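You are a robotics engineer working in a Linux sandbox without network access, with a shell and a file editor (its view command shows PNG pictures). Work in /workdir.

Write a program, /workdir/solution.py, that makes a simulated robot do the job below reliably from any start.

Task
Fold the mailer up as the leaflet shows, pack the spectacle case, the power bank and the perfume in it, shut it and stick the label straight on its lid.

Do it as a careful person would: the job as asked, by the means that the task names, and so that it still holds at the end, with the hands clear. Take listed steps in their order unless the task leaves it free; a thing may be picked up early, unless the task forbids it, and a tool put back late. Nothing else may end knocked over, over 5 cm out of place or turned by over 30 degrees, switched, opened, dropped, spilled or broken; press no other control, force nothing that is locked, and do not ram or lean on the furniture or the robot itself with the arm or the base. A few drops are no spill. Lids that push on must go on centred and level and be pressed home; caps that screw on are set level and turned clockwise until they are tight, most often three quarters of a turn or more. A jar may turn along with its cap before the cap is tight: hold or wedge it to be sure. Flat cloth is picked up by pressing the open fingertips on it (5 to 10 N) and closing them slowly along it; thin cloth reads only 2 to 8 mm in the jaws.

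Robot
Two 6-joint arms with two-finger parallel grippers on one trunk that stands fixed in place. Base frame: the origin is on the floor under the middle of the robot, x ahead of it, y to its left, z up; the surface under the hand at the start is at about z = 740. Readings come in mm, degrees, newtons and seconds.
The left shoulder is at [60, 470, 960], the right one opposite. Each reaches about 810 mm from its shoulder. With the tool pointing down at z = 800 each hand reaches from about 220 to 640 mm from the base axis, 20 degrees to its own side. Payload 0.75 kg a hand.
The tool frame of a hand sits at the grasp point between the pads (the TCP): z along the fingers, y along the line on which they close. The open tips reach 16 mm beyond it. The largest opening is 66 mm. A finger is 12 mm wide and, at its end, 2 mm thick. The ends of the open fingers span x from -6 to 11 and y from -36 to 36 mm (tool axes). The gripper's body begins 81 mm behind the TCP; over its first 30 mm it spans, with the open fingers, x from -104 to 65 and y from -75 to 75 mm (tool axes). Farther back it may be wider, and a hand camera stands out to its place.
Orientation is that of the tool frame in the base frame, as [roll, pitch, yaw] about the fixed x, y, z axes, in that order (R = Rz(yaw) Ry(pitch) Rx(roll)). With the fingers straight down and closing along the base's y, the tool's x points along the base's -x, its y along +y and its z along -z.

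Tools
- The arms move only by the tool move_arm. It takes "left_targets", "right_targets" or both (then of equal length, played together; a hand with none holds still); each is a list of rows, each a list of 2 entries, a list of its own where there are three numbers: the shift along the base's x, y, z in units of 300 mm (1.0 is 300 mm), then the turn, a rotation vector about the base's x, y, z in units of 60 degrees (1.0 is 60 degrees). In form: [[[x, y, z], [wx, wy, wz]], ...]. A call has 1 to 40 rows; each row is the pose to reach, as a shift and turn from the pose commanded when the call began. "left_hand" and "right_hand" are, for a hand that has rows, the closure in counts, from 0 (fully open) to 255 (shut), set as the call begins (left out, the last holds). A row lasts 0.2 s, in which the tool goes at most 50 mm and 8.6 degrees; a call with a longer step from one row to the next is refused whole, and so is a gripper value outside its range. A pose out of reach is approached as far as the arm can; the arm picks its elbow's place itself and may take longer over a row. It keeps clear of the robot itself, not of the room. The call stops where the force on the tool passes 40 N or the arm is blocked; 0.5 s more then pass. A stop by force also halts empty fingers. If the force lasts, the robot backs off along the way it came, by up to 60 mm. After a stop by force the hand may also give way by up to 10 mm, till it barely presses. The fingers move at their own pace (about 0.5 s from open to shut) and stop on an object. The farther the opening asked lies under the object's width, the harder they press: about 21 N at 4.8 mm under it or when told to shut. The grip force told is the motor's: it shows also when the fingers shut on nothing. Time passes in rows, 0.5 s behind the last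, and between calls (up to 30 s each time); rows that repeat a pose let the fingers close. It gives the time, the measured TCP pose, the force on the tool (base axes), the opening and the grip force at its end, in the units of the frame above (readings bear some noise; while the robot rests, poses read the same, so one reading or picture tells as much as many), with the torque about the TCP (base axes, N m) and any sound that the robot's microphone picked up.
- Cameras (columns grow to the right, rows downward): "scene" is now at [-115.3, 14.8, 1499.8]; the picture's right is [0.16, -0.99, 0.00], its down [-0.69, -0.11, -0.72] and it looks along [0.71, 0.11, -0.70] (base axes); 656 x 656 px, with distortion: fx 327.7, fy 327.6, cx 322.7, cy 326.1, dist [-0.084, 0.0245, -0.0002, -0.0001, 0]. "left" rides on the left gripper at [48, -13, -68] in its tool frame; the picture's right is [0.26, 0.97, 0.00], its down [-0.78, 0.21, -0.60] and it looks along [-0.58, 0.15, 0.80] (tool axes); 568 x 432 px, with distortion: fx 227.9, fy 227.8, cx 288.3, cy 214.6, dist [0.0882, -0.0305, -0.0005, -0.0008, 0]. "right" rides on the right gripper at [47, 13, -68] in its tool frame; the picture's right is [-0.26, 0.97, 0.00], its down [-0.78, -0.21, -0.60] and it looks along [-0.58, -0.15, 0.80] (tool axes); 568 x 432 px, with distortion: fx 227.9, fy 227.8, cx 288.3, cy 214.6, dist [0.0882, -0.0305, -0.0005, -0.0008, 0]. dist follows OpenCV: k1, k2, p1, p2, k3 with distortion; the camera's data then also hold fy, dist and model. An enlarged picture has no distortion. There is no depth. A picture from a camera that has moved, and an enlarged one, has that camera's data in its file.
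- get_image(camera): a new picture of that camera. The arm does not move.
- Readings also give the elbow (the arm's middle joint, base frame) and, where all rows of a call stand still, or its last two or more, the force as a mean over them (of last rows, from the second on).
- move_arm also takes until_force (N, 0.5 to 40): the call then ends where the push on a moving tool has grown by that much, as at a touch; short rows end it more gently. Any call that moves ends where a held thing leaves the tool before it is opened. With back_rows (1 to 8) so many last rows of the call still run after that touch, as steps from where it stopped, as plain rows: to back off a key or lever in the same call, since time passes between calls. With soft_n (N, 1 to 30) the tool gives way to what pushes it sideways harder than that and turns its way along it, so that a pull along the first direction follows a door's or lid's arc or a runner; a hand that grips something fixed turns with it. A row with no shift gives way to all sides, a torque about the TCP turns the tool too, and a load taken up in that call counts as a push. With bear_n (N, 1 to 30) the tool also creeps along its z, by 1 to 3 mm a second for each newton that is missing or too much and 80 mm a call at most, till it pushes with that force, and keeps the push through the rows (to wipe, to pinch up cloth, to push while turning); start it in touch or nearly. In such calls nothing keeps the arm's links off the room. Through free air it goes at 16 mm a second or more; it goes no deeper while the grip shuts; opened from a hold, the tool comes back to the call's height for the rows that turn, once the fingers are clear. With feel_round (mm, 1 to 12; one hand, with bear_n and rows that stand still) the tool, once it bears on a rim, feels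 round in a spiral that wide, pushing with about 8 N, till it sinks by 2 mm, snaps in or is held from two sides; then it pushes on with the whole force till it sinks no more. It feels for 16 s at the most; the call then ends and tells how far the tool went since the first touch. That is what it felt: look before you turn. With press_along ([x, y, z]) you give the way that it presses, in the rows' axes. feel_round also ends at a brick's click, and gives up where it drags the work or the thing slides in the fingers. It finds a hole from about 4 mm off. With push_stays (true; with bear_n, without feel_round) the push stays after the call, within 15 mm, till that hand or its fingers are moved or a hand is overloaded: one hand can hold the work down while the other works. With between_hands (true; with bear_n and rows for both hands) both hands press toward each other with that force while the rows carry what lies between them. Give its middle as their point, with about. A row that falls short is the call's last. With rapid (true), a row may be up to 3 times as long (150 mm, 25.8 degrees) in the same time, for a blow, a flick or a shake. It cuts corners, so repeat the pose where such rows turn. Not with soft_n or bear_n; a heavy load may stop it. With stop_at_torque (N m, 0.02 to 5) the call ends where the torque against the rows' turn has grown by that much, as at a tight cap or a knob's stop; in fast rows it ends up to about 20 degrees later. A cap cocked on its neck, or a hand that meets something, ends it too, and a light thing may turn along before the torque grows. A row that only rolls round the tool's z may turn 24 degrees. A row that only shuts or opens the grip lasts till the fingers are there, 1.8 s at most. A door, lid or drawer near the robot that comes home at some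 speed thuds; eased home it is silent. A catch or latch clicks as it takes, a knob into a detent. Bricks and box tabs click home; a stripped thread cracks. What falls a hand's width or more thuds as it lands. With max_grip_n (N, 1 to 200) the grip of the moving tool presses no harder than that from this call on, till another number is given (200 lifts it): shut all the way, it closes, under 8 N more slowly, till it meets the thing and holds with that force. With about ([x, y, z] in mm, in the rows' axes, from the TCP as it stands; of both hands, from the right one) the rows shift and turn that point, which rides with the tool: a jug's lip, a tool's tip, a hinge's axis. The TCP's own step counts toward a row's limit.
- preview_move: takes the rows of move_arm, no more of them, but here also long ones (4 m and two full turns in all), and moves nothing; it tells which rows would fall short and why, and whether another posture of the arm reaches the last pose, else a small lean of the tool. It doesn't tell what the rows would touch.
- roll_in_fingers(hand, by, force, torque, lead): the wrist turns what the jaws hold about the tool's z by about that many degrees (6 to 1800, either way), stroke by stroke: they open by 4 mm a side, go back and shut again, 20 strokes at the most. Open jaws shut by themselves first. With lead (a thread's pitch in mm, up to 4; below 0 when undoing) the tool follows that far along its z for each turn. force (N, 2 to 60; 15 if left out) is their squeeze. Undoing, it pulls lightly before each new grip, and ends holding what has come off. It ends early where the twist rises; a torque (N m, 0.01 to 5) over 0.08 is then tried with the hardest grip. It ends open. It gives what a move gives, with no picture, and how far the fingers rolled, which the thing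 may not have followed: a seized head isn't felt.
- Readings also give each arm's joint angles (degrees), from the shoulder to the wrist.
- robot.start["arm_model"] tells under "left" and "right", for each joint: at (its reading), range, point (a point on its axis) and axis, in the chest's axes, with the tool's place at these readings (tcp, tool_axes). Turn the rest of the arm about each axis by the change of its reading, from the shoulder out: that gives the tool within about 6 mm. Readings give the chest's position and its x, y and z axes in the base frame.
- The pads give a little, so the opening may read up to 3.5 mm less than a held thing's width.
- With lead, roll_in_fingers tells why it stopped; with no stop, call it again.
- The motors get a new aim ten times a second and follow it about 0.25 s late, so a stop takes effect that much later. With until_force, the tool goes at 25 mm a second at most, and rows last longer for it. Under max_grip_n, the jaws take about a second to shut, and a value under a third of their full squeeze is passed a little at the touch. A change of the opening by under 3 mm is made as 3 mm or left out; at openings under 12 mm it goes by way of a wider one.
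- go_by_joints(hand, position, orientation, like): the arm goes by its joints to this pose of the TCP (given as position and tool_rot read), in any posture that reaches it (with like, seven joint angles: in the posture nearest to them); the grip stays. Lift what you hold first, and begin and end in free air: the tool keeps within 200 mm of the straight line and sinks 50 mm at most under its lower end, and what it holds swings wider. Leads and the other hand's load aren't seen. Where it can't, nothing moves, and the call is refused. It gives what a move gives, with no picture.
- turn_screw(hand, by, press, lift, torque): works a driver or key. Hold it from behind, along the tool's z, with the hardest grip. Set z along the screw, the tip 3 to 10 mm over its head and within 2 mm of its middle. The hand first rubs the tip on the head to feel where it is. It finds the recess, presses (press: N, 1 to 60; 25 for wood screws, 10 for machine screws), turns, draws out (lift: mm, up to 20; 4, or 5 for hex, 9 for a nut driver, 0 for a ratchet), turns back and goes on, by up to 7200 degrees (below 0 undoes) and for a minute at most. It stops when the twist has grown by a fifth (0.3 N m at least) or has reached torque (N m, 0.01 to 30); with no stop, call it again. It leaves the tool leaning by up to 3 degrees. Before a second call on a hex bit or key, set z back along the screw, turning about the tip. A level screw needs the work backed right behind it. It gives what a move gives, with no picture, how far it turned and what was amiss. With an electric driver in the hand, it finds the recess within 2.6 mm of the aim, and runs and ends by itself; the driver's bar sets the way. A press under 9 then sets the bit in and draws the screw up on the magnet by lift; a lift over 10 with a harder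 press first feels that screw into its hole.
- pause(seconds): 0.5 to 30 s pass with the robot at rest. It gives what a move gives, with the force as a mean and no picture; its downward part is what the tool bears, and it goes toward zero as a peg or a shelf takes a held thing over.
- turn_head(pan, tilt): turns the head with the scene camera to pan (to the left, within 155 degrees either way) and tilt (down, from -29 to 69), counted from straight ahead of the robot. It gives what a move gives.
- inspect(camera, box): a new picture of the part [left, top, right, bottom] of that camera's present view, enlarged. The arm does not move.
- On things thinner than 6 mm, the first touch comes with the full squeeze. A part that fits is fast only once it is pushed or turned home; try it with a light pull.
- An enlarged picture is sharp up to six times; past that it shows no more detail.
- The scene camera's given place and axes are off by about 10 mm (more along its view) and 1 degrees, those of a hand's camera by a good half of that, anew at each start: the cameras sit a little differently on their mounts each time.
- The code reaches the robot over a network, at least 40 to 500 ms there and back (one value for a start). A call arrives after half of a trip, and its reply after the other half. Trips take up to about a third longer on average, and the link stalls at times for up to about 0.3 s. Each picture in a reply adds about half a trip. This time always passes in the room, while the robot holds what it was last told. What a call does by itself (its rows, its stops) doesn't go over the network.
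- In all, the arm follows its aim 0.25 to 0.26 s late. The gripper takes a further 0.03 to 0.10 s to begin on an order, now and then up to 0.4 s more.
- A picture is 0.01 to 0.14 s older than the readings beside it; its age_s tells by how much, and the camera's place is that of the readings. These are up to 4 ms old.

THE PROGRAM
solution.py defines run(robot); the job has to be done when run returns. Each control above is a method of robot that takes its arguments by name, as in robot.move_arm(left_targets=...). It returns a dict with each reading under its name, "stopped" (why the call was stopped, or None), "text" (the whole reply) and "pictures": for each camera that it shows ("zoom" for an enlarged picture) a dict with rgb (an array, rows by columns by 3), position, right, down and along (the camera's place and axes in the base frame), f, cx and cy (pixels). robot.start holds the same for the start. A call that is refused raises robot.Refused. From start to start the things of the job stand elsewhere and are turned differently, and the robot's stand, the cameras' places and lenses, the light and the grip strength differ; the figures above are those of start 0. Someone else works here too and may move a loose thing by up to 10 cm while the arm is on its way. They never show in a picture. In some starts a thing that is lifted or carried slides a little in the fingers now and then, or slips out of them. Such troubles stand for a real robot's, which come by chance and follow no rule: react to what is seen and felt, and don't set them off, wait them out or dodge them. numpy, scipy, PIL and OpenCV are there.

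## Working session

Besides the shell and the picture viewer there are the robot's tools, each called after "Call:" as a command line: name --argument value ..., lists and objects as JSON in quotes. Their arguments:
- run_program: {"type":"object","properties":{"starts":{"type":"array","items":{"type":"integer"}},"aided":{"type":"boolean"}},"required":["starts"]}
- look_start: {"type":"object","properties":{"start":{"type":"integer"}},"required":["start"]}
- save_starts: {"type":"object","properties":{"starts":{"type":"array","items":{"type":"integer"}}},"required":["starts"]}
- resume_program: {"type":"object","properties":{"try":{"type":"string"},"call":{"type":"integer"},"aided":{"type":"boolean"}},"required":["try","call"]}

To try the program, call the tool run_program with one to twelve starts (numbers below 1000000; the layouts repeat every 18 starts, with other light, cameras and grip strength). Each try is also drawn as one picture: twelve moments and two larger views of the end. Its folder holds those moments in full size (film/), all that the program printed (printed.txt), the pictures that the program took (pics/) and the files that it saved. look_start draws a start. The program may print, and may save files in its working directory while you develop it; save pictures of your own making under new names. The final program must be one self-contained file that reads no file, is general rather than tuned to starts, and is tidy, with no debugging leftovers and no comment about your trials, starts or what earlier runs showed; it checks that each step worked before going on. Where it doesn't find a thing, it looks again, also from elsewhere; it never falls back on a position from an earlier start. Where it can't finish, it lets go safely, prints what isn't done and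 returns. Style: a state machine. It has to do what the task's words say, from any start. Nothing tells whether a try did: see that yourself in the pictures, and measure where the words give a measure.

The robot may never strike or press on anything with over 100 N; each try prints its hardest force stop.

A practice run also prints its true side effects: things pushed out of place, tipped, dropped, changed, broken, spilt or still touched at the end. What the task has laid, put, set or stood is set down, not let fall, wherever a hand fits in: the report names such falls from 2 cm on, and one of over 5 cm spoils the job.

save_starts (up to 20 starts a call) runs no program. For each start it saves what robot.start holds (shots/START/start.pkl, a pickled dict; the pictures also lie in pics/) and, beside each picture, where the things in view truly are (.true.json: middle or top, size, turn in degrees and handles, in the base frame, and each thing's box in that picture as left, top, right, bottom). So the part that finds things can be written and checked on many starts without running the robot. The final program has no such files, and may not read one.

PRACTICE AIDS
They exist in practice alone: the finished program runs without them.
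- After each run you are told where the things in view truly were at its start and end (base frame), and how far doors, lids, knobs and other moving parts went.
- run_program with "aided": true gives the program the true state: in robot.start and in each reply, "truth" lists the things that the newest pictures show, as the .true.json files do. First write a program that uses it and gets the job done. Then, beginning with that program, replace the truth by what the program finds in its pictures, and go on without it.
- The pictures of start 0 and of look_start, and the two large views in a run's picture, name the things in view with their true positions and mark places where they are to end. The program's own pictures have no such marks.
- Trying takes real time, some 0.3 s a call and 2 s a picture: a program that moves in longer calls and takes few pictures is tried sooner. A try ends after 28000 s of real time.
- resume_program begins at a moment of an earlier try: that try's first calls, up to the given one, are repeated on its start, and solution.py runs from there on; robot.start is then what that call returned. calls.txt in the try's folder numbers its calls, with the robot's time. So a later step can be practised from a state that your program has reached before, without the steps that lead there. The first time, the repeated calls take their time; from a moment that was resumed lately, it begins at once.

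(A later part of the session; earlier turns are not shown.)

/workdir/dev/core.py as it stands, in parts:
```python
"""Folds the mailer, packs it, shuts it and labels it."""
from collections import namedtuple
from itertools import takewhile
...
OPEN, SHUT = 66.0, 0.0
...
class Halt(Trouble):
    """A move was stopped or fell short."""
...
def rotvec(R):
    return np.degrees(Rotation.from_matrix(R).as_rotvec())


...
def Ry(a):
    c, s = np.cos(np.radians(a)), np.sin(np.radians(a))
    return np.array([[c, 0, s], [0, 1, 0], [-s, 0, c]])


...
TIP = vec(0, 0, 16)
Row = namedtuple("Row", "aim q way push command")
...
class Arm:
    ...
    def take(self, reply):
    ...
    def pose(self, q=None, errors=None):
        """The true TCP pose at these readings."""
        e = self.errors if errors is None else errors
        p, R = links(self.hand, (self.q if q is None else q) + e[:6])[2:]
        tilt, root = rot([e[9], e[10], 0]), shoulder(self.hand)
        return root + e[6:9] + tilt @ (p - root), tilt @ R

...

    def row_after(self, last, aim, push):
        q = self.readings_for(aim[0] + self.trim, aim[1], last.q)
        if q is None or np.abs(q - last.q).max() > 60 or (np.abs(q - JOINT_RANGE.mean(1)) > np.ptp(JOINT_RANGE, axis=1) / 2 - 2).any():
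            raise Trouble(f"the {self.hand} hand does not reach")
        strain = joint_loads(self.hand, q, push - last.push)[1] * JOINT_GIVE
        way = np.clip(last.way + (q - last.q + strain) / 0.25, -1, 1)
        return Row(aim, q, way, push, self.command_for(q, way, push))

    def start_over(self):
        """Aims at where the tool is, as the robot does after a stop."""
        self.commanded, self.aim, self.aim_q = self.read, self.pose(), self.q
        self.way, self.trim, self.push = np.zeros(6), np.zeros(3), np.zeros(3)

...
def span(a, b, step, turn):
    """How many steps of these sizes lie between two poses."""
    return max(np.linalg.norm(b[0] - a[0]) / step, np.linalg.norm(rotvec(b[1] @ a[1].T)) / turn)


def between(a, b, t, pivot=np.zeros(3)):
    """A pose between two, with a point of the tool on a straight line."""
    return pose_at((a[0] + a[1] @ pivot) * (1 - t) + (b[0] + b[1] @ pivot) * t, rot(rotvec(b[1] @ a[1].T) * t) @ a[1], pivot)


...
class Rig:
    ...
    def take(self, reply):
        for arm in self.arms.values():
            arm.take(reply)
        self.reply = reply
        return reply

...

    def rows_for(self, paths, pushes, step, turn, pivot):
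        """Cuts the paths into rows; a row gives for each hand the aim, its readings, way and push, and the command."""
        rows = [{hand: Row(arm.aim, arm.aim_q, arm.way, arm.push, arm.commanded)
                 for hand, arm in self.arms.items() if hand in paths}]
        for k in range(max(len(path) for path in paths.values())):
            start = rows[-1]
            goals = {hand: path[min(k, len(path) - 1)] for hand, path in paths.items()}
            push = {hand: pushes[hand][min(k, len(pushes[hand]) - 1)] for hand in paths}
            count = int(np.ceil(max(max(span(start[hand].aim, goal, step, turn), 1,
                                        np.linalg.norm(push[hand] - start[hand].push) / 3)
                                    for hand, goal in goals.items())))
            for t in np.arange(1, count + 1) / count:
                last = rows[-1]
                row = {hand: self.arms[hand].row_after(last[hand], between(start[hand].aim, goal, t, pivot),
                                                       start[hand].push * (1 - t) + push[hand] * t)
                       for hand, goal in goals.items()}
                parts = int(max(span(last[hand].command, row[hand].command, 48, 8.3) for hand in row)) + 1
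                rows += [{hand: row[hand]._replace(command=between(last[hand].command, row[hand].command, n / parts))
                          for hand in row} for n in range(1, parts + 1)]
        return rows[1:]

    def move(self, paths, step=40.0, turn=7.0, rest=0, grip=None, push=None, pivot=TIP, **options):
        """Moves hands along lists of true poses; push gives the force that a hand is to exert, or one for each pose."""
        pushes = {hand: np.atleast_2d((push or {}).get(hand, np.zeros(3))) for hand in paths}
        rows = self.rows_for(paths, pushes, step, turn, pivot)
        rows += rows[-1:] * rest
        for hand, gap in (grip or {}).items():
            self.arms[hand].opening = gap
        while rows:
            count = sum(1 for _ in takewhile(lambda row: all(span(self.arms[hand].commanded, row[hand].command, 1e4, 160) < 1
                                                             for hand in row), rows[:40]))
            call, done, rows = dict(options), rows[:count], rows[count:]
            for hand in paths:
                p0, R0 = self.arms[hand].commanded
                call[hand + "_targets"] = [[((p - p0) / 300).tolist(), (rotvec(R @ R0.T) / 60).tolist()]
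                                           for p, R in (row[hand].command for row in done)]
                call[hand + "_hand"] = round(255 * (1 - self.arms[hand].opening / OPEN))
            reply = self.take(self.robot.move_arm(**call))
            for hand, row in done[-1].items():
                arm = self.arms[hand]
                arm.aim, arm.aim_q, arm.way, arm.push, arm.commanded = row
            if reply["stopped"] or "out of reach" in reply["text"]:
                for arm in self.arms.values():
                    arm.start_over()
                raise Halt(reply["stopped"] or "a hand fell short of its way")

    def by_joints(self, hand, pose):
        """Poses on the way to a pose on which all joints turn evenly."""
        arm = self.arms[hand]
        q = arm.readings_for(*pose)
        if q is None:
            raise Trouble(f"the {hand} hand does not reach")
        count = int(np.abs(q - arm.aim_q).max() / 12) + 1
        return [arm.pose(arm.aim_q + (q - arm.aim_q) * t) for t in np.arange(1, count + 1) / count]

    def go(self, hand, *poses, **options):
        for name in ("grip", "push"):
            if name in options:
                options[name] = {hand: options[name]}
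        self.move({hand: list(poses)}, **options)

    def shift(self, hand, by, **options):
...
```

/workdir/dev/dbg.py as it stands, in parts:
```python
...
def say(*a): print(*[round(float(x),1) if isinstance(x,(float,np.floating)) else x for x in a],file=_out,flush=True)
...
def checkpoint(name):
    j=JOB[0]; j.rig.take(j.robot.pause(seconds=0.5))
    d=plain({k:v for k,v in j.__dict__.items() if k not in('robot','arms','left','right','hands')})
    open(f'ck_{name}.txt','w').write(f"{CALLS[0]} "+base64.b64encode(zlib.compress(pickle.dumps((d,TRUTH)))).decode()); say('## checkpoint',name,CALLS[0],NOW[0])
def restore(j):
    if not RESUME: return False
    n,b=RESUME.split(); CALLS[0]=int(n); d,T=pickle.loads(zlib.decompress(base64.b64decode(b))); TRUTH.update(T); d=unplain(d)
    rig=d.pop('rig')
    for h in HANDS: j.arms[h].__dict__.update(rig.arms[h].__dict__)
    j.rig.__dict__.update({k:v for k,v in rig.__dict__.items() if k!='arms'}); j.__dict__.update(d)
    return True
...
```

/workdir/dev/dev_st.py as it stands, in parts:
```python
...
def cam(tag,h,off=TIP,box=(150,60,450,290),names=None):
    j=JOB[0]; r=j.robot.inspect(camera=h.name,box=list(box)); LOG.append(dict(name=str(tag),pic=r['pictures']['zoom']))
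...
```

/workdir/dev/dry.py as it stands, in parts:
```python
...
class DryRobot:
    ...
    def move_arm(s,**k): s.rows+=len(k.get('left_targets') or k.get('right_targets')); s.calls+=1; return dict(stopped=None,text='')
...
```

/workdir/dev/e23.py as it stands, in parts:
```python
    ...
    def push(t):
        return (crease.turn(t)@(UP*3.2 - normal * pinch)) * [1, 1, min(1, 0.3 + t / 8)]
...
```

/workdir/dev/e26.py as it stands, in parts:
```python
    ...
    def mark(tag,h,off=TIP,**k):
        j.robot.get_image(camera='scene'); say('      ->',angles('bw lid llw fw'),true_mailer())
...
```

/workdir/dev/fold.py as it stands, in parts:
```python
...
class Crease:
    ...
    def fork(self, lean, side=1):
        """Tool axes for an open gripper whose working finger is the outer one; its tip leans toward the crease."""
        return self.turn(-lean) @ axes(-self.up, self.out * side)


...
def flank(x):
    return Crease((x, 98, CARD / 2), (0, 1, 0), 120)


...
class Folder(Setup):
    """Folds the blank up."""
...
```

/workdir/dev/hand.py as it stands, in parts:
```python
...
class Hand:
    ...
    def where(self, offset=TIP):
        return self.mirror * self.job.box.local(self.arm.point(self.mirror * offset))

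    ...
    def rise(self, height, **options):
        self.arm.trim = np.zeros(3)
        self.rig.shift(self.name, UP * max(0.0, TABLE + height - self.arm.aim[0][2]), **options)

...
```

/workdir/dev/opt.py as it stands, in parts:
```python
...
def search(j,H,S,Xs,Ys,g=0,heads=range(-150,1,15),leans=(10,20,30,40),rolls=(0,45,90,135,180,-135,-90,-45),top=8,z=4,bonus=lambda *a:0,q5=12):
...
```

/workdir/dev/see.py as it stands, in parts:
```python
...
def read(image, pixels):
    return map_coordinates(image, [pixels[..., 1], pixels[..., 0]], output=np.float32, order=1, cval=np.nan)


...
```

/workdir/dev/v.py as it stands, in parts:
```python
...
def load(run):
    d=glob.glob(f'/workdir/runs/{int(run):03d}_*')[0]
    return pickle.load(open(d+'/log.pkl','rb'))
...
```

```bash
cd /workdir/dev; cat dbg.py dev_st.py e25.py e27.py b.sh s.sh o.sh d3.py dry.py v.py
```

```text
# ---- development only
import pickle, base64, zlib, time
np.set_printoptions(precision=1,suppress=True,linewidth=200)
_out=open('out.txt','w'); LOG=[]; TRUTH={}; CALLS=[0]; NOW=[0]; JOB=[None]; RESUME=None
def say(*a): print(*[round(float(x),1) if isinstance(x,(float,np.floating)) else x for x in a],file=_out,flush=True)
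def note(r):
    NOW[0]=r.get('t',NOW[0])
    for x in (r.get('truth') or []): TRUTH[x['name']]=dict(x,t=NOW[0])
class Spy:
    def __init__(s,robot): s._r=robot; s.start=robot.start; s.Refused=robot.Refused
    def __getattr__(s,name):
        f=getattr(s._r,name)
        def g(**k):
            CALLS[0]+=1
            r=f(**k); note(r)
            if r.get('stopped') and 'as much as was asked' not in r['stopped']: say('   STOP',CALLS[0],r['stopped'][:160])
            if name=='move_arm':
                for line in r['text'].split('\n'):
                    if any(w in line for w in ('sound','click','short','thud','left the tool','itself')): say('   TEXT',CALLS[0],line[:200])
            return r
        return g
_look=Rig.look
def _logged(rig,camera,at=None,half=None,name=None):
    v=_look(rig,camera,at,half); j=JOB[0]
    LOG.append(dict(name=name or getattr(j,'state',''),cam=camera,call=CALLS[0],pic=dict(rgb=v.rgb,f=v.focal[0],fy=v.focal[1],cx=v.centre[0],cy=v.centre[1],dist=v.dist,position=v.pose[0],right=v.pose[1][:,0],down=v.pose[1][:,1],along=v.pose[1][:,2]),
       told=v.told,mount=getattr(v,'mount',None),truth=dict(TRUTH),now=NOW[0],q={h:a.q for h,a in rig.arms.items()},pose={h:a.pose() for h,a in rig.arms.items()},gap={h:a.gap for h,a in rig.arms.items()},errors={h:a.errors.copy() for h,a in rig.arms.items()},
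       box=None if j is None or j.box is None else (*j.box.origin[:2],j.box.angle)))
    return v
Rig.look=_logged
def snap(name,X=0,Y=0,Z=40,half=190):
    j=JOB[0]; return j.rig.look('scene',j.box.at(X,Y,Z),half,name=str(name))
def save(): pickle.dump(LOG,open('log.pkl','wb'))
def angles(only=None):
    ab=lambda n:''.join(w[0] for w in n.split()[1:])+('' if n!='mailer lid' else 'id')
    return ' '.join(f"{ab(n)}={t['now']:.0f}{'' if t['t']==NOW[0] else '?'}" for n,t in sorted(TRUTH.items()) if 'now' in t and (ab(n) in only.split() if only else abs(t['now'])>0.6))
def true_mailer():
    m=TRUTH['mailer']; return vec(m['centre'][0],m['centre'][1],m['yaw']+90)
def plain(x):
    if isinstance(x,View): return ('View',dict(x.__dict__,rgb=np.zeros(x.rgb.shape,np.uint8),light=None,brown=None))
    if type(x).__module__==Place.__module__ and hasattr(x,'__dict__'): return (type(x).__name__,{k:plain(v) for k,v in x.__dict__.items() if k not in('robot','reply')})
    if isinstance(x,dict): return {k:plain(v) for k,v in x.items()}
    if isinstance(x,list): return [plain(v) for v in x]
    return x
def unplain(x):
    if isinstance(x,tuple) and len(x)==2 and isinstance(x[0],str) and isinstance(x[1],dict):
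        o=object.__new__(globals()[x[0]]); o.__dict__.update({k:unplain(v) for k,v in x[1].items()}); return o
    if isinstance(x,dict): return {k:unplain(v) for k,v in x.items()}
    if isinstance(x,list): return [unplain(v) for v in x]
    return x
def checkpoint(name):
    j=JOB[0]; j.rig.take(j.robot.pause(seconds=0.5))
    d=plain({k:v for k,v in j.__dict__.items() if k not in('robot','arms','left','right','hands')})
    open(f'ck_{name}.txt','w').write(f"{CALLS[0]} "+base64.b64encode(zlib.compress(pickle.dumps((d,TRUTH)))).decode()); say('## checkpoint',name,CALLS[0],NOW[0])
def restore(j):
    if not RESUME: return False
    n,b=RESUME.split(); CALLS[0]=int(n); d,T=pickle.loads(zlib.decompress(base64.b64decode(b))); TRUTH.update(T); d=unplain(d)
    rig=d.pop('rig')
    for h in HANDS: j.arms[h].__dict__.update(rig.arms[h].__dict__)
    j.rig.__dict__.update({k:v for k,v in rig.__dict__.items() if k!='arms'}); j.__dict__.update(d)
    return True
def guarded(f):
    def run(robot):
        note(robot.start); t=time.time()
        try: f(Spy(robot))
        except Trouble as e: say('TROUBLE',e)
        except Exception:
            import traceback; say(traceback.format_exc()); print('EXC',traceback.format_exc()[-300:])
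        save(); say('real',round(time.time()-t),'robot',NOW[0],'calls',CALLS[0])
    return run
def st(tag,h,off=TIP,names=None,at=(20,0,50,230)):
    j=JOB[0]; snap(tag,*at); say(tag,h.name[0],h.where(off),'F',h.mirror*(j.box.R.T@h.arm.force),'g',h.arm.gap,angles(names),true_mailer(),'t',TRUTH['mailer']['tilt'])
def cam(tag,h,off=TIP,box=(150,60,450,290),names=None):
    j=JOB[0]; r=j.robot.inspect(camera=h.name,box=list(box)); LOG.append(dict(name=str(tag),pic=r['pictures']['zoom']))
def true_place():
    T=TRUTH; m=T['mailer']; c=np.array(m['centre'][:2]); a=m['yaw']+90; d=[]
    for n,(X,Y) in {'mailer left outer wall':(0,98),'mailer right outer wall':(0,-98),'mailer front wall':(-59,0),'mailer back wall':(59,0)}.items():
        if n in T and T[n]['t']==m['t']: p=np.array(T[n]['pivot'][:2])-c; d.append(wrap(np.degrees(np.arctan2(p[1],p[0])-np.arctan2(Y,X))-a))
    return vec(*c,a+np.clip(np.mean(d),-.5,.5) if d else a)
def truth_box(j):
    snap('truth',20,0,40,260); t=true_place()
    if not hasattr(j,'bias'): j.bias=vec(*j.box.origin[:2],j.box.angle)-t
    j.box=Place(*(t+j.bias)); say('box',t+j.bias,angles())
def now(name,default=0): return TRUTH['mailer '+name]['now']
SKIP=set()
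def _mark(j,tag,h,off=TIP,**k):
    if tag not in SKIP or k: st(tag,h,off)
    for n,t in TRUTH.items():
        ab=''.join(w[0] for w in n.split()[1:])+('' if n!='mailer lid' else 'id')
        if ab in k and t['t']==NOW[0] and abs(t['now']-k[ab])>28: raise Trouble(f'{n} is {t["now"]}')
Folder.mark=_mark
SKIP={'led','down','over','curled','pinched'}
def dry(*a,**k):
    if 'state' in globals(): state(*a,**k)
@guarded
def run(robot):
    j=JOB[0]=Folder(robot); rig=j.rig; L,R=j.hands
    if not restore(j):
        j.stage=0
        if 'state' not in globals(): j.survey(); j.calibrate()
    def ck(n): j.stage+=1; checkpoint(n)
    if j.stage==0: truth_box(j); j.drag(Place(315,0,20)); truth_box(j); j.lift_lid(); dry(lid=14); j.raise_back_wall(); dry(back=47); j.clear(); truth_box(j); ck('a')
    if j.stage==1: j.drag(Place(414,10,-2)); truth_box(j); j.raise_front_wall(); dry(front=82); j.clear(); truth_box(j); ck('b')
    if j.stage==2:
        j.take_front_wall(L)
        j.fold_front_ear(R); j.fold_back_ear(R,now('back wall',47))
        j.take_front_wall(R); j.leave_front_wall(L)
        j.fold_front_ear(L); j.fold_back_ear(L,now('back wall',47)); ck('c')
    if j.stage==3:
        j.carry(R,j.wall_grip(),Place(390,-5,-16)); truth_box(j)
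        hinge=Crease((59,45,0),(-1,0,0),0); p,Rw=j.wall_grip()
        j.raise_side(L,lambda:R.go((hinge.carry(16,p),hinge.turn(16)@Rw),step=12),lambda:(R.go((p,Rw),step=10),R.go((p,Rw),push=-14*UP)),8)
        dry('left',outer=47,top=51)
        j.leave_front_wall(R); truth_box(j); ck('d')
    if j.stage==4: w=now('back wall',45); j.take_back_ear(R,w); j.draw_back_wall(R,w,68); dry(back=70,lid=5); ck('e')
    if j.stage==5:
        j.roll_side(L,lambda:(j.draw_back_wall(R,68,86),dry(back=88))); ck('f')
        L.go(j.roll_grip(),grip=40,rest=3); j.mark('opened',L)
@guarded
def run(robot):
    j=JOB[0]=Folder(robot); rig=j.rig; L,R=j.hands; restore(j)
    T=Ry(-19)@flank(0).fork(0)
    def at(g,z,near=100.5): return (-8,near-g/2,z),T
    L.go(at(56,26),grip=56,rest=1,step=12); j.mark('open',L)
    L.go(at(56,9),step=8); j.mark('low',L)
    for g in (36,22):
        L.go(at(g,9),grip=g,step=8,rest=1); j.mark('close',L)
    L.go(at(10,9),grip=SHUT,rest=4,step=8); j.mark('shut',L); cam('shut',L,box=(100,0,500,300))
    checkpoint('g')
    L.go(at(10,9),push=(0,8,2),braced=0.8,rest=2); j.mark('pulled',L)
    L.go(at(50,9,112),grip=50,rest=2); j.mark('opened',L); cam('opened',L,box=(100,0,500,300))
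    L.rise(120); j.mark('up',L)
    checkpoint('h')
#!/bin/bash
# b.sh exp.py [RUN name startN]
e=$1; shift
CK="$*" /workdir/dev/mk.sh core.py see.py model.py hand.py job0.py fold.py $(cat /workdir/dev/more.txt 2>/dev/null) dbg.py dev_st.py $e
#!/bin/bash
cd /workdir/dev; ./o.sh; python3 v.py $(ls ../runs | tail -1 | cut -c1-3) "$@"
#!/bin/bash
# show out.txt of newest run(s)
n=$(ls /workdir/runs | tail -1 | cut -c1-3); for d in /workdir/runs/${1:-$n}_*; do echo "# $d"; cat $d/out.txt; done
import sys
exec(''.join(open(f).read() for f in ['core.py','see.py','model.py','hand.py','job0.py','fold.py']+open('more.txt').read().split()+['dry.py']))
NAMES=dict(bw='back',fw='front',fe='front_ear',be='back_ear',ow='outer',wt='top',iw='inner',lid='lid',lw='wing',tf='tuck')
def mark(s,tag,h,off=None,**k):
    print('--',tag)
    for n,v in k.items():
        if n in NAMES: state(**{NAMES[n]:v})
        else: state(dict(l='left',r='right')[n[0]],**{NAMES[n[1:]]:v})
RESUME=None; JOB=[None]; SKIP=set(); guarded=lambda f:f; restore=truth_box=checkpoint=angles=snap=st=cam=true_mailer=lambda *a,**k:None
now=lambda n,default=0:default
X0=eval(sys.argv[2])
import re
src=re.sub(r'(\w+)\(robot\); rig',r'dry_job(\1,*X0); rig',open(sys.argv[1]).read())
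exec(sys.argv[3] if len(sys.argv)>3 and '(' in sys.argv[3] else ''); VERBOSE=sys.argv[-1]=='v'
exec(src); Folder.mark=mark; run(None); print('rows',DRY[0].robot.rows,'calls',DRY[0].robot.calls)
# dry-run checker: exec after the solution's code
import sys
np.set_printoptions(precision=0,suppress=True,linewidth=200)
def say(*a): print(*a)
def hand_boxes(g):
    B=[]
    for s in (1,-1):
        for z0 in (16,10,2,-8,-20,-34,-50):
            z1={16:10,10:2,2:-8,-8:-20,-20:-34,-34:-50,-50:-70}[z0]; d=min(66,16-(z0+z1)/2)
            y=sorted([s*(g/2+d*0.12),s*(g/2+2+d*0.39)]); B.append(('finger' if z0<10 else 'tip',(-5-d*0.39,y[0],z1),(5+d*0.39,y[1],z0)))
    return B+[('rail',(-35,-78,-105),(35,78,-70)),('block',(-104,-25,-135),(-35,25,-85)),('cam',(35,-25,-85),(65,25,-60)),('wrist',(-38,-38,-215),(38,38,-105))]
def cloud(pose,g,skip=('tip',)):
    P=[]
    for n,lo,hi in hand_boxes(g):
        if n in skip: continue
        k=2 if n=='finger' else 4
        P.append(np.stack(np.meshgrid(*[np.linspace(a,b,k) for a,b in zip(lo,hi)]),-1).reshape(-1,3))
    return pose[0]+np.vstack(P)@pose[1].T
def dist(P,pose,g,skip=()):
    L=(P-pose[0])@pose[1]; best=(1e9,'')
    for n,lo,hi in hand_boxes(g):
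        if n in skip: continue
        d=np.maximum(np.array(lo)-L,L-np.array(hi)); d=np.linalg.norm(np.maximum(d,0),axis=1)+np.minimum(d.max(1),0)
        if d.min()<best[0]: best=(d.min(),n)
    return best
def panel_points(name):
    poly=np.array(PANELS[name][3],np.float32); lo,hi=poly.min(0),poly.max(0)
    G=np.stack(np.meshgrid(*[np.linspace(a,b,int((b-a)/6)+2) for a,b in zip(lo,hi)]),-1).reshape(-1,2)
    G=np.array([p for p in G if cv2.pointPolygonTest(poly,(float(p[0]),float(p[1])),True)>=-0.1]+list(poly))
    return np.c_[G,np.full(len(G),1.4)]
PP={n:panel_points(n) for n in PANELS}
STATE={'left':{},'right':{}}; DRY=[None]; FRAMES=[]
def state(side=None,**k):
    for h in ([side] if side else HANDS): STATE[h].update({n.replace('_',' '):v for n,v in k.items()})
class DryRobot:
    start=None
    def move_arm(s,**k): s.rows+=len(k.get('left_targets') or k.get('right_targets')); s.calls+=1; return dict(stopped=None,text='')
    def pause(s,**k): return dict(stopped=None,text='')
    rows=0; calls=0
def dry_take(rig,reply):
    return reply
Rig.take=dry_take
_move=Rig.move; _rows=Rig.rows_for
def dry_rows(rig,paths,*a):
    rows=_rows(rig,paths,*a); rig.last_rows=rows; return rows
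Rig.rows_for=dry_rows
def dry_move(rig,paths,**k):
    _move(rig,paths,**k); j=DRY[0]; rows=rig.last_rows
    for h in HANDS: rig.arms[h].q=rig.arms[h].aim_q; rig.arms[h].gap=rig.arms[h].opening; rig.arms[h].force=np.zeros(3)
    f=sys._getframe(1)
    while f.f_code.co_name in('go','shift','grip','both','travel','rise','settle'): f=f.f_back
    for h in paths:
        g=rig.arms[h].opening; Q=np.array([r[h].q for r in rows]); o=OTHER[h]; out={}
        def rec(n,v,w=''):
            if v<out.get(n,(1e9,))[0]: out[n]=(v,w)
        for r in rows[::2]+rows[-1:]:
            P=cloud(r[h].aim,g); Bd=cloud(r[h].aim,g,('tip','finger'))
            rec('table',Bd[:,2].min()-740); rec('platform',np.maximum(P[:,0]-185,P[:,2]-836).min())
            rec('other',dist(P,r[o].aim if o in r else rig.arms[o].aim,rig.arms[o].opening)[0])
            rec('far',640-P[:,0].max())
            rec('items',np.maximum(250-P[:,1],P[:,2]-768).min())
            for side in HANDS:
                for n in PANELS:
                    if n in('base','top'): continue
                    W=j.box.at(folded(n,STATE[side],PP[n])*MIRROR[side])
                    if W[:,2].max()<746 or np.linalg.norm(W-r[h].aim[0],axis=1).min()>200: continue
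                    d,w=dist(W,r[h].aim,g,('tip',)); rec(side[0]+'.'+n,d+(6 if w=='finger' else 0),w)
        warn=' '.join(f"{n}{'/'+w if w else ''}={v-(6 if w=='finger' else 0):.0f}" for n,(v,w) in out.items() if v<(25 if n=='other' else 8))
        room=min((Q-JOINT_RANGE[:,0]).min(),(JOINT_RANGE[:,1]-Q).min())
        if room<12: warn+=f' ROOM={room:.0f}'
        if np.abs(Q[:,4]).min()<13: warn+=f' Q5={np.abs(Q[:,4]).min():.0f}'
        if Q[-1,4]<0: warn+=' FLIPPED'
        if Q[:,2].min()<28: warn+=f' STRETCH={Q[:,2].min():.0f}'
        if warn or VERBOSE: print(f"{f.f_code.co_name}:{f.f_lineno} {h[0]} n={len(rows)}",j.box.local(rig.arms[h].point()),Q[-1],warn)
Rig.move=dry_move
VERBOSE=False
def dry_job(cls,x,y,a=0):
    j=DRY[0]=cls(DryRobot()); j.box=Place(x,y,a)
    for h,arm in j.arms.items():
        arm.aim=(vec(270,440*SIDE[h],1040),DOWN); arm.q=arm.aim_q=arm.readings_for(*arm.aim); arm.commanded=arm.aim; arm.sag*=0
    return j
import sys,pickle,glob,numpy as np,cv2
from PIL import Image
sys.path.insert(0,'/workdir/dev')
def load(run):
    d=glob.glob(f'/workdir/runs/{int(run):03d}_*')[0]
    return pickle.load(open(d+'/log.pkl','rb'))
def sheet(ims,cols,w,out,names=None):
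    T=[]
    for i,im in enumerate(ims):
        im=cv2.resize(np.ascontiguousarray(im),(w,int(im.shape[0]*w/im.shape[1])),interpolation=cv2.INTER_AREA)
        if names: cv2.putText(im,str(names[i]),(3,14),cv2.FONT_HERSHEY_SIMPLEX,0.5,(255,255,0),1,cv2.LINE_AA)
        T.append(im)
    rows=[]
    for i in range(0,len(T),cols):
        r=T[i:i+cols]; h=max(t.shape[0] for t in r)
        r=[np.pad(t,((0,h-t.shape[0]),(0,0),(0,0))) for t in r]+[np.zeros((h,w,3),np.uint8)]*(cols-len(r))
        rows.append(np.hstack(r))
    Image.fromarray(np.vstack(rows)).save(out)
if __name__=='__main__':
    L=load(sys.argv[1]); cols=int(sys.argv[2]); w=int(sys.argv[3])
    idx=eval(sys.argv[4]) if len(sys.argv)>4 else range(len(L))
    sheet([L[i]['pic']['rgb'] for i in idx],cols,w,'/workdir/pics/v.png',[f"{i} {L[i]['name']}" for i in idx])
    print(len(L))
```

```bash
cd /workdir; ls pics | head -50; ls runs | tail -8; cat runs/047_start5/out.txt | sed 's/[a-z]*=-\?[0-9]*? //g' | tail -32; cat runs/048_start5/out.txt
```

```text
all0.png
all1.png
all2.png
lay.png
leaf.png
oth.png
v.png
v2.png
041_start8
042_start5
043_start5
044_start5
045_start5
046_start5
047_start5
048_start5
pressed l [-15.8  21.3  16. ] F [-3.3  0.8 36.2] g 64.3 bw=38 fw=162 lfe=-79 rfe=-79 [414.   2.  -4.] t 0
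released l [-75.5  24.5  40.6] F [ 2.1 -4.  -2.6] g 66.0 bw=38 fw=94 lfe=-42 lid=6 rfe=-42 [414.   2.  -4.] t 0
box [416.2   7.   -3.2] lfe=-42 rfe=-42
## checkpoint b 161 236.9
squeezed r [-53.8  65.9  29.8] F [-1.3  2.9  0.8] g 15.3 bw=38 fw=90 lfe=-42 rfe=157 [414.   3.  -4.] t 0
ear r [-61.2 112.8  98.2] F [-0.1 -0.5 -2.7] g 66.0 bw=38 fw=90 lfe=-42 rfe=88 [414.   3.  -4.] t 0
under r [ 82.5 145.9  10. ] F [-4.1  5.5  1.2] g 66.0 bw=38 fw=90 lfe=-42 rbe=-2 rfe=88 [414.   3.  -4.] t 0
ear r [ 55.5  88.4 119.5] F [ 0.1 -0.6 -2.7] g 66.0 bw=32 fw=90 lfe=-42 rbe=82 rfe=88 [416.   5.  -3.] t 0
squeezed l [-54.4  66.8  28.9] F [-4.7  3.7  2.3] g 15.3 fw=90 lfe=161 rbe=82 rfe=88 [413.   5.  -3.] t 0
ear l [-61.9 114.9  97.2] F [-0.   0.2 -3.1] g 66.0 bw=33 fw=90 lfe=88 rbe=82 rfe=88 [413.   5.  -3.] t 0
under l [ 88.7 152.9   7.8] F [-4.9  4.6  0.3] g 66.0 bw=33 fw=90 lbe=-2 lfe=88 llw=6 rfe=88 [414.   3.  -4.] t 0
ear l [ 60.5  89.2 119.1] F [ 0.4 -0.9 -2.5] g 66.0 bw=33 fw=90 lbe=86 lfe=88 llw=6 rbe=82 rfe=88 [415.   1.  -6.] t 0
## checkpoint c 202 318.9
box [390.2  -2.  -15.6] fw=90 lbe=86 lfe=88 llw=6 rbe=82 rfe=88
under l [ -4.4 220.2   8. ] F [ 1.8  1.5 -2.1] g 66.0 fw=88 lbe=86 lfe=88 rbe=82 rfe=88 row=1 [394.  -3. -17.] t 19
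side l [ -8.  164.2 144.8] F [ 0.4 -0.9 -2.7] g 66.0 bw=34 fw=90 lfe=88 liw=14 low=46 lwt=32 rbe=82 rfe=88 row=1 [389.  -7. -18.] t 0
box [394.2   2.  -16.3] fw=89 lbe=86 lfe=88 liw=14 low=46 lwt=32 rbe=82 rfe=88
## checkpoint d 222 347.2
drawn r [29.3 96.  26.8] F [ 2.  -4.   8.3] g 2.0 bw=62 fw=89 liw=14 lwt=32 rbe=90 rfe=88 [388.  -4. -18.] t 0
## checkpoint e 231 366.4
r112 l [ -9.8 108.8  98.7] F [-3.8  0.5  1.1] g 66.0 bw=62 lbe=86 lfe=88 liw=14 low=68 lwt=34 rbe=90 rfe=88 [388.  -4. -18.] t 0
drawn r [21.9 96.5 14. ] F [-0.1  2.5 23.6] g 2.0 lbe=87 lfe=88 liw=15 llw=6 low=68 lwt=34 rbe=89 rfe=88 [388.  -4. -18.] t 0
r60 l [-10.4  77.2  93. ] F [-2.7  1.9  1.8] g 66.0 lbe=89 lfe=89 liw=17 llw=6 low=84 lwt=42 rbe=89 rfe=88 [388.  -4. -18.] t 0
r60 l [-10.5  61.4  80.6] F [-3.   2.9  3. ] g 66.0 lbe=90 lfe=90 liw=22 llw=6 low=90 lwt=55 rbe=89 rfe=88 [388.  -4. -18.] t 0
roll l [-9.9 77.6 49.4] F [ 0.7  0.4 -0.7] g 51.7 lbe=90 lfe=90 liw=27 llw=6 low=90 lwt=78 rbe=89 rfe=88 [388.  -4. -18.] t 0
roll l [-7.8 81.3 37. ] F [-2.6  1.6  2.3] g 43.9 fw=89 lbe=90 lfe=90 liw=29 llw=6 low=90 lwt=99 rbe=89 rfe=88 [389.  -4. -18.] t 0
roll l [-5.9 86.9 27.2] F [-2.7  3.5  4.2] g 29.8 bw=87 fw=89 lbe=90 liw=53 low=90 lwt=99 rbe=89 rfe=88 [389.  -4. -18.] t 0
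roll l [-5.3 89.3 25.3] F [-5.6  3.9 11.8] g 24.0 bw=87 fw=89 lbe=90 liw=61 low=90 lwt=99 rbe=89 rfe=88 [389.  -4. -18.] t 0
squeezed l [-5.1 92.1 25.9] F [ 1.6 -1.6  9.1] g 19.6 bw=87 fw=89 lbe=89 liw=78 low=89 lwt=87 rbe=89 rfe=88 [389.  -4. -18.] t 0
## checkpoint f 251 384.1
opened l [-6.6 88.6 27.1] F [-2.8  1.1  0.4] g 40.5 bw=87 fw=89 lbe=89 liw=66 low=88 lwt=84 rbe=89 rfe=88 [389.  -4. -18.] t 0
real 433 robot 385.7 calls 253
open l [-5.  75.6 21.4] F [-4.4  4.3  1.3] g 55.8 bw=87 fw=89 lbe=89 lfe=89 liw=55 llw=6? low=86 lwt=73 lid=5? rbe=89 rfe=88 [390.  -4. -19.] t 0
low l [-1.3 75.4  9.8] F [-3.   4.5  4.2] g 54.7 bw=87? fw=89 lbe=89 lfe=89 liw=55 llw=6? low=87 lwt=75 lid=5? rbe=89 rfe=88 [390.  -4. -19.] t 0
   STOP 256 stopped in row 3 (left hand): the held thing left the tool; the commanded pose is now the measured one
   TEXT 256 stopped in row 3 (left hand): the held thing left the tool; the commanded pose is now the measured one
TROUBLE stopped in row 3 (left hand): the held thing left the tool; the commanded pose is now the measured one
real 16 robot 389.6 calls 256
```

View /workdir/start0/pics/000_scene.png

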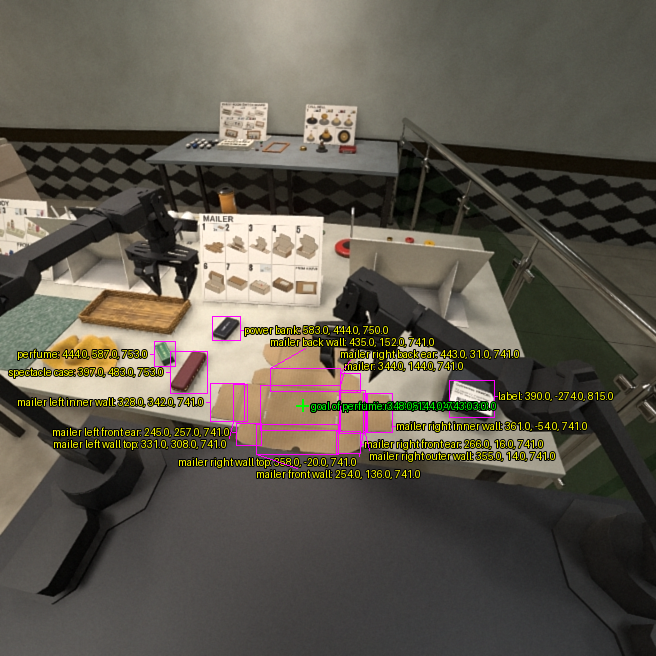

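```bash
cd /workdir/dev; grep -n "left the tool" -r ../runs/048_start5/*.txt | head -3; tail -5 ../runs/048_start5/calls.txt | cut -c1-400; python3 - <<'E'
import json,glob
t=json.load(open(glob.glob('/workdir/shots/5/**/*scene*.true.json',recursive=True)[0]))
T=t if isinstance(t,list) else t.get('things',t)
for x in T:
    if 'left' in x['name'] or x['name'] in('mailer','label') or 'goal' in x['name'] or 'inside' in x['name'] or 'lid' in x['name'] or 'tuck' in x['name']: print(json.dumps(x)[:520])
E
```

```text
../runs/048_start5/out.txt:3:   STOP 256 stopped in row 3 (left hand): the held thing left the tool; the commanded pose is now the measured one
../runs/048_start5/out.txt:4:   TEXT 256 stopped in row 3 (left hand): the held thing left the tool; the commanded pose is now the measured one
../runs/048_start5/out.txt:5:TROUBLE stopped in row 3 (left hand): the held thing left the tool; the commanded pose is now the measured one
252 385.8 s move_arm
253 385.9 s inspect
254 387.2 s move_arm
255 387.3 s inspect
256 389.6 s move_arm
{"name": "mailer", "centre": [298.0, 5.0, 741.0], "size": [196.0, 118.0, 3.0], "yaw": -68.0, "tilt": 0, "foot_top_z": [740.0, 743.0], "box": [291, 333, 382, 391]}
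{"name": "mailer inside", "top": [302.0, 6.0, 743.0], "size": [152.0, 91.0], "yaw": -68.0}
{"name": "label", "centre": [349.0, -355.0, 815.0], "size": [100.0, 66.0, 0.0], "yaw": -51.0, "tilt": 0, "foot_top_z": [815.0, 816.0], "box": [465, 317, 513, 357]}
{"name": "mailer right lid wing", "centre": [506.0, -31.0, 741.0], "handles": [[526.0, -48.0, 741.0]], "moves": "turns", "axis": [-0.93, -0.37, 0.0], "pivot": [496.0, -10.0, 741.0], "now": 0.0, "shut_open": [90.0, 0.0], "box": [338, 288, 363, 315]}
{"name": "mailer lid", "centre": [465.0, 71.0, 741.0], "moves": "turns", "axis": [0.37, -0.93, 0.0], "pivot": [412.0, 50.0, 741.0], "now": -0.0, "shut_open": [90.0, 0.0], "box": [277, 286, 351, 332]}
{"name": "mailer left back ear", "centre": [336.0, 151.0, 741.0], "handles": [[325.0, 168.0, 741.0]], "moves": "turns", "axis": [0.93, 0.37, 0.0], "pivot": [348.0, 127.0, 741.0], "now": 0.0, "shut_open": [90.0, 0.0], "box": [267, 334, 292, 358]}
```

```bash
cd /workdir/dev; python3 - <<'E'
s=open('core.py').read()
old=s[s.index("    def move(self, paths"):s.index("    def by_joints")]
new='''    def move(self, paths, step=40.0, turn=7.0, rest=0, grip=None, push=None, pivot=TIP, **options):
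        """Moves hands along lists of true poses; push gives the force that a hand is to exert, or one for each pose."""
        pushes = {hand: np.atleast_2d((push or {}).get(hand, np.zeros(3))) for hand in paths}
        rows = self.rows_for(paths, pushes, step, turn, pivot)
        for hand, gap in (grip or {}).items():
            self.arms[hand].opening = gap
        self.play(rows + rows[-1:] * rest, **options)

    def play(self, rows, carrying=False, **options):
        """Sends rows to the robot. Card that springs out of the fingers ends a call; unless a thing is being carried,
        the rows then go on."""
        while rows:
            count = sum(1 for _ in takewhile(lambda row: all(span(self.arms[hand].commanded, row[hand].command, 1e4, 160) < 1
                                                             for hand in row), rows[:40]))
            call, done, rows = dict(options), rows[:count], rows[count:]
            for hand in done[0]:
                p0, R0 = self.arms[hand].commanded
                call[hand + "_targets"] = [[((p - p0) / 300).tolist(), (rotvec(R @ R0.T) / 60).tolist()]
                                           for p, R in (row[hand].command for row in done)]
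                call[hand + "_hand"] = round(255 * (1 - self.arms[hand].opening / OPEN))
            reply = self.take(self.robot.move_arm(**call))
            for hand, row in done[-1].items():
                arm = self.arms[hand]
                arm.aim, arm.aim_q, arm.way, arm.push, arm.commanded = row
            stop = reply["stopped"] or ("a hand fell short of its way" if "out of reach" in reply["text"] else None)
            if stop and "left the tool" in stop and not carrying:
                say('   resumed', {h: a.force for h, a in self.arms.items()})
                rows = self.resumed(done[min(count, int(re.search(r"\\d+", stop)[0])) - 1:] + rows)
            elif stop:
                for arm in self.arms.values():
                    arm.start_over()
                raise Halt(stop)

    def resumed(self, rows):
        """The rows that lead both hands from where a stop left them back to these rows."""
        rows = [{hand: row.get(hand, arm.row()) for hand, arm in self.arms.items()} for row in rows]
        for arm in self.arms.values():
            arm.commanded = arm.read
        return self.cut({hand: arm.row() for hand, arm in self.arms.items()}, rows[0]) + rows

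'''
s=s.replace(old,new)
s=s.replace('''        rows = [{hand: Row(arm.aim, arm.aim_q, arm.way, arm.push, arm.commanded)
                 for hand, arm in self.arms.items() if hand in paths}]''','''        rows = [{hand: self.arms[hand].row() for hand in paths}]''')
old=s[s.index("                last = rows[-1]\n"):s.index("        return rows[1:]")]
new='''                last = rows[-1]
                rows += self.cut(last, {hand: self.arms[hand].row_after(last[hand], between(start[hand].aim, goal, t, pivot),
                                                                        start[hand].push * (1 - t) + push[hand] * t)
                                        for hand, goal in goals.items()})
'''
s=s.replace(old,new)
s=s.replace('''    def rows_for(self''','''    @staticmethod
    def cut(last, row):
        """A row as so many that none is too long for the robot."""
        parts = int(max(span(last[hand].command, row[hand].command, 48, 8.3) for hand in row)) + 1
        return [{hand: row[hand]._replace(command=between(last[hand].command, row[hand].command, n / parts)) for hand in row}
                for n in range(1, parts + 1)]

    def rows_for(self''')
s=s.replace('''    def row_after(self''','''    def row(self):
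        return Row(self.aim, self.aim_q, self.way, self.push, self.commanded)

    def row_after(self''')
s=s.replace("from collections import","import re\nfrom collections import")
open('core.py','w').write(s)
E
cat > e27.py <<'E'
@guarded
def run(robot):
    j=JOB[0]=Folder(robot); rig=j.rig; L,R=j.hands; restore(j)
    T=Ry(-19)@flank(0).fork(0)
    def at(g,z,near=100.5): return (-8,near-g/2,z),T
    L.go(at(56,26),grip=56,rest=1,step=12); j.mark('open',L); say('R',R.arm.force,R.where())
    L.go(at(56,10),step=8); j.mark('low',L)
    for g in (36,22):
        L.go(at(g,10),grip=g,step=8,rest=1); j.mark('close',L); say('R',R.arm.force,R.where())
    L.go(at(10,10),grip=SHUT,rest=4,step=8); j.mark('shut',L); cam('shut',L,box=(100,0,500,300)); say(rig.reply['text'])
    checkpoint('g')
    L.go(at(10,10),push=(0,8,2),braced=0.8,rest=2); j.mark('pulled',L)
    L.go(at(50,10,112),grip=50,rest=2); j.mark('opened',L); cam('opened',L,box=(100,0,500,300))
    L.rise(120); j.mark('up',L)
    checkpoint('h')
E
./b.sh e27.py 047 f start5
```

```text
resume 047_start5 call 251
```

Call:
resume_program --try "047_start5" --call 251 --aided true

```text
start 5: the program ran to its end; ended at 400 s after 19 calls; force stops 0; side effects: lp box is still touched; lp box right back ear is still touched; lp box right side is still touched; lp box left side is still touched; lp box left inner is still touched; lp box right front ear is still touched; picture: runs/049_start5/film.png
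truly, at the start (base frame, mm): mailer middle [298.0, 5.0, 741.0], turned -68.0 degrees; spectacle case middle [339.0, 521.0, 753.0], turned 92.0 degrees; mailer inside top [302.0, 6.0, 743.0], turned -68.0 degrees; power bank middle [429.0, 335.0, 750.0], turned 102.0 degrees; perfume middle [271.0, 335.0, 753.0], turned -89.0 degrees; label middle [349.0, -355.0, 815.0], turned -51.0 degrees; mailer right outer wall middle [346.0, -116.0, 741.0], turned to -0.0 degrees (shut 90.0, open 0.0); mailer back wall middle [383.0, 38.0, 741.0], turned to -0.0 degrees (shut 90.0, open 0.0); mailer right back ear middle [426.0, -75.0, 741.0], turned to 0.0 degrees (shut 90.0, open 0.0); mailer right wall top middle [359.0, -148.0, 741.0], turned to 0.0 degrees (shut 90.0, open 0.0); mailer front wall middle [214.0, -28.0, 741.0], turned to 0.0 degrees (shut 90.0, open 0.0); mailer right front ear middle [260.0, -141.0, 741.0], turned to -0.0 degrees (shut 90.0, open 0.0); mailer right inner wall middle [372.0, -180.0, 741.0], turned to 0.0 degrees (shut 90.0, open 0.0); mailer right lid wing middle [506.0, -31.0, 741.0], turned to 0.0 degrees (shut 90.0, open 0.0); mailer lid middle [465.0, 71.0, 741.0], turned to -0.0 degrees (shut 90.0, open 0.0); mailer left back ear middle [336.0, 151.0, 741.0], turned to 0.0 degrees (shut 90.0, open 0.0)
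truly, at the end (base frame, mm): mailer middle [373.0, 4.0, 760.0], turned -105.0 degrees; spectacle case middle [339.0, 521.0, 753.0], turned 92.0 degrees; mailer inside top [377.0, 3.0, 761.0], turned -105.0 degrees; power bank middle [429.0, 335.0, 750.0], turned 102.0 degrees; perfume middle [271.0, 335.0, 753.0], turned -89.0 degrees; label middle [349.0, -355.0, 815.0], turned -51.0 degrees; mailer left inner wall middle [392.0, 70.0, 827.0], turned to 107.2 degrees (shut 90.0, open 0.0); mailer right back ear middle [381.0, -98.0, 774.0], turned to 93.6 degrees (shut 90.0, open 0.0); mailer left outer wall middle [399.0, 97.0, 809.0], turned to 82.2 degrees (shut 90.0, open 0.0); mailer left front ear middle [365.0, 98.0, 807.0], turned to 88.9 degrees (shut 90.0, open 0.0); mailer left wall top middle [399.0, 94.0, 843.0], turned to 19.7 degrees (shut 90.0, open 0.0); mailer right outer wall middle [340.0, -120.0, 743.0], turned to 9.6 degrees (shut 90.0, open 0.0); mailer right wall top middle [331.0, -153.0, 743.0], turned to 0.3 degrees (shut 90.0, open 0.0); mailer front wall middle [315.0, 15.0, 792.0], turned to 89.2 degrees (shut 90.0, open 0.0); mailer back wall middle [431.0, -17.0, 790.0], turned to 87.2 degrees (shut 90.0, open 0.0); mailer right inner wall middle [322.0, -186.0, 742.0], turned to 0.1 degrees (shut 90.0, open 0.0)
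truly, parts that move: mailer right outer wall turns from 90 (shut) to 0 (open) degrees: -0 at the start, -0 to 9.6 on the way, 9.6 at the end; mailer back wall turns from 90 (shut) to 0 (open) degrees: -0 at the start, -0 to 87.2 on the way, 87.2 at the end; mailer right back ear turns from 90 (shut) to 0 (open) degrees: 0 at the start, 0 to 93.7 on the way, 93.6 at the end; mailer right wall top turns from 90 (shut) to 0 (open) degrees: 0 at the start, 0 to 0.3 on the way, 0.3 at the end; mailer front wall turns from 90 (shut) to 0 (open) degrees: 0 at the start, 0 to 89.2 on the way, 89.2 at the end; mailer right front ear turns from 90 (shut) to 0 (open) degrees: -0 at the start, -0 to -0 on the way, -0 at the end; mailer right inner wall turns from 90 (shut) to 0 (open) degrees: 0 at the start, 0 to 0.1 on the way, 0.1 at the end; mailer right lid wing turns from 90 (shut) to 0 (open) degrees: 0 at the start, 0 to 0 on the way, 0 at the end
```

```bash
cd /workdir/dev; ./s.sh 3 480 | sed 's/[a-z]*=-\?[0-9]*? //g' | cut -c1-420
```

```text
# /workdir/runs/049_start5
open l [-5.  75.6 21.4] F [-4.4  4.3  1.3] g 55.8 bw=87 fw=89 lfe=89 liw=55 low=86 lwt=73 rbe=89 [390.  -4. -19.] t 0
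R [-3.  -3.9 24.2] [27.  96.5  5.3]
low l [-1.9 75.5 11.1] F [-3.8  5.   3.9] g 54.7 bw=87 fw=89 lfe=89 liw=55 low=88 lwt=75 rbe=89 [390.  -4. -19.] t 0
   STOP 256 stopped in row 3 (left hand): the held thing left the tool; the commanded pose is now the measured one
   TEXT 256 stopped in row 3 (left hand): the held thing left the tool; the commanded pose is now the measured one
   resumed {'left': array([-1.3,  1.1,  0.4]), 'right': array([0.1, 1.7, 3.7])}
close l [-3.7 84.4  8.3] F [ 4.4 -4.  -6. ] g 35.0 bw=87 fw=89 lfe=89 liw=100 low=88 lwt=52 rbe=89 row=1 [389.  -4. -18.] t 1
R [-1.6  1.3 16.8] [27.2 96.5  5.4]
close l [-6.  86.1  9.2] F [ 6.7 -7.  -2.6] g 31.1 bw=87 fw=89 lfe=90 liw=122 low=89 lwt=32 rbe=90 row=1 [387.  -4. -17.] t 1
R [ 1.1  2.5 14.5] [26.6 96.1  5.5]
shut l [-6.9 86.4  9.7] F [ 5.6 -6.4 -3.2] g 30.3 bw=87 fw=89 lfe=90 liw=126 low=89 lwt=29 rbe=90 row=1 [387.  -3. -17.] t 1
t: 392.9
left_position: [400.2, 74.1, 766.4]
left_tool_rot: [-177.2, 20.8, 161.6]
left_force: [3.6, -7.7, -3.2]
left_mean force: [3.95, -9.36, -2.51]
left_moment: [0.63, -0.18, 0.25]
left_finger_gap: 30.3
left_grip_force: 23.4
left_joint angles: [52.8, 39.1, 0.0, 93.2, -18.5, 30.1, 48.5]
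left_elbow: [202.1, 282.0, 1154.7]
right_position: [387.3, -104.2, 760.0]
right_tool_rot: [177.5, -28.7, -14.4]
right_force: [0.8, 2.6, 13.4]
right_mean force: [0.31, 2.13, 14.09]
right_moment: [-0.01, -0.08, -0.05]
right_finger_gap: 2.0
right_grip_force: 24.3
right_joint angles: [59.3, 42.3, 0.0, 91.3, -39.6, 47.8, -78.2]
right_elbow: [185.9, -259.2, 1141.8]
left joints allow a turn about the tool's z of: [220.0, -120.0]
chest position: [-0.0, 0.0, 959.9]
chest axes: [[1.0, 0.0, 0.0001], [0.0, 1.0, 0.0], [-0.0001, 0.0, 1.0]]
head pan, tilt: [4.9, 55.9]
## checkpoint g 264 394.2
pulled l [-6.7 87.9 11.1] F [  5.  -14.   -8.2] g 29.9 bw=87 fw=89 lfe=90 liw=131 low=90 lwt=25 rbe=89 row=2 [387.  -2. -17.] t 2
opened l [-3.7 80.8 17.5] F [-4.2  2.5  0.7] g 50.0 bw=87 fw=89 lfe=89 liw=87 low=85 lwt=51 rbe=89 row=1 [389.  -4. -18.] t 0
   STOP 270 stopped in row 3 (left hand): the arm was blocked; the commanded pose is now the measured one
TROUBLE stopped in row 3 (left hand): the arm was blocked; the commanded pose is now the measured one
real 59 robot 399.7 calls 270
9
```

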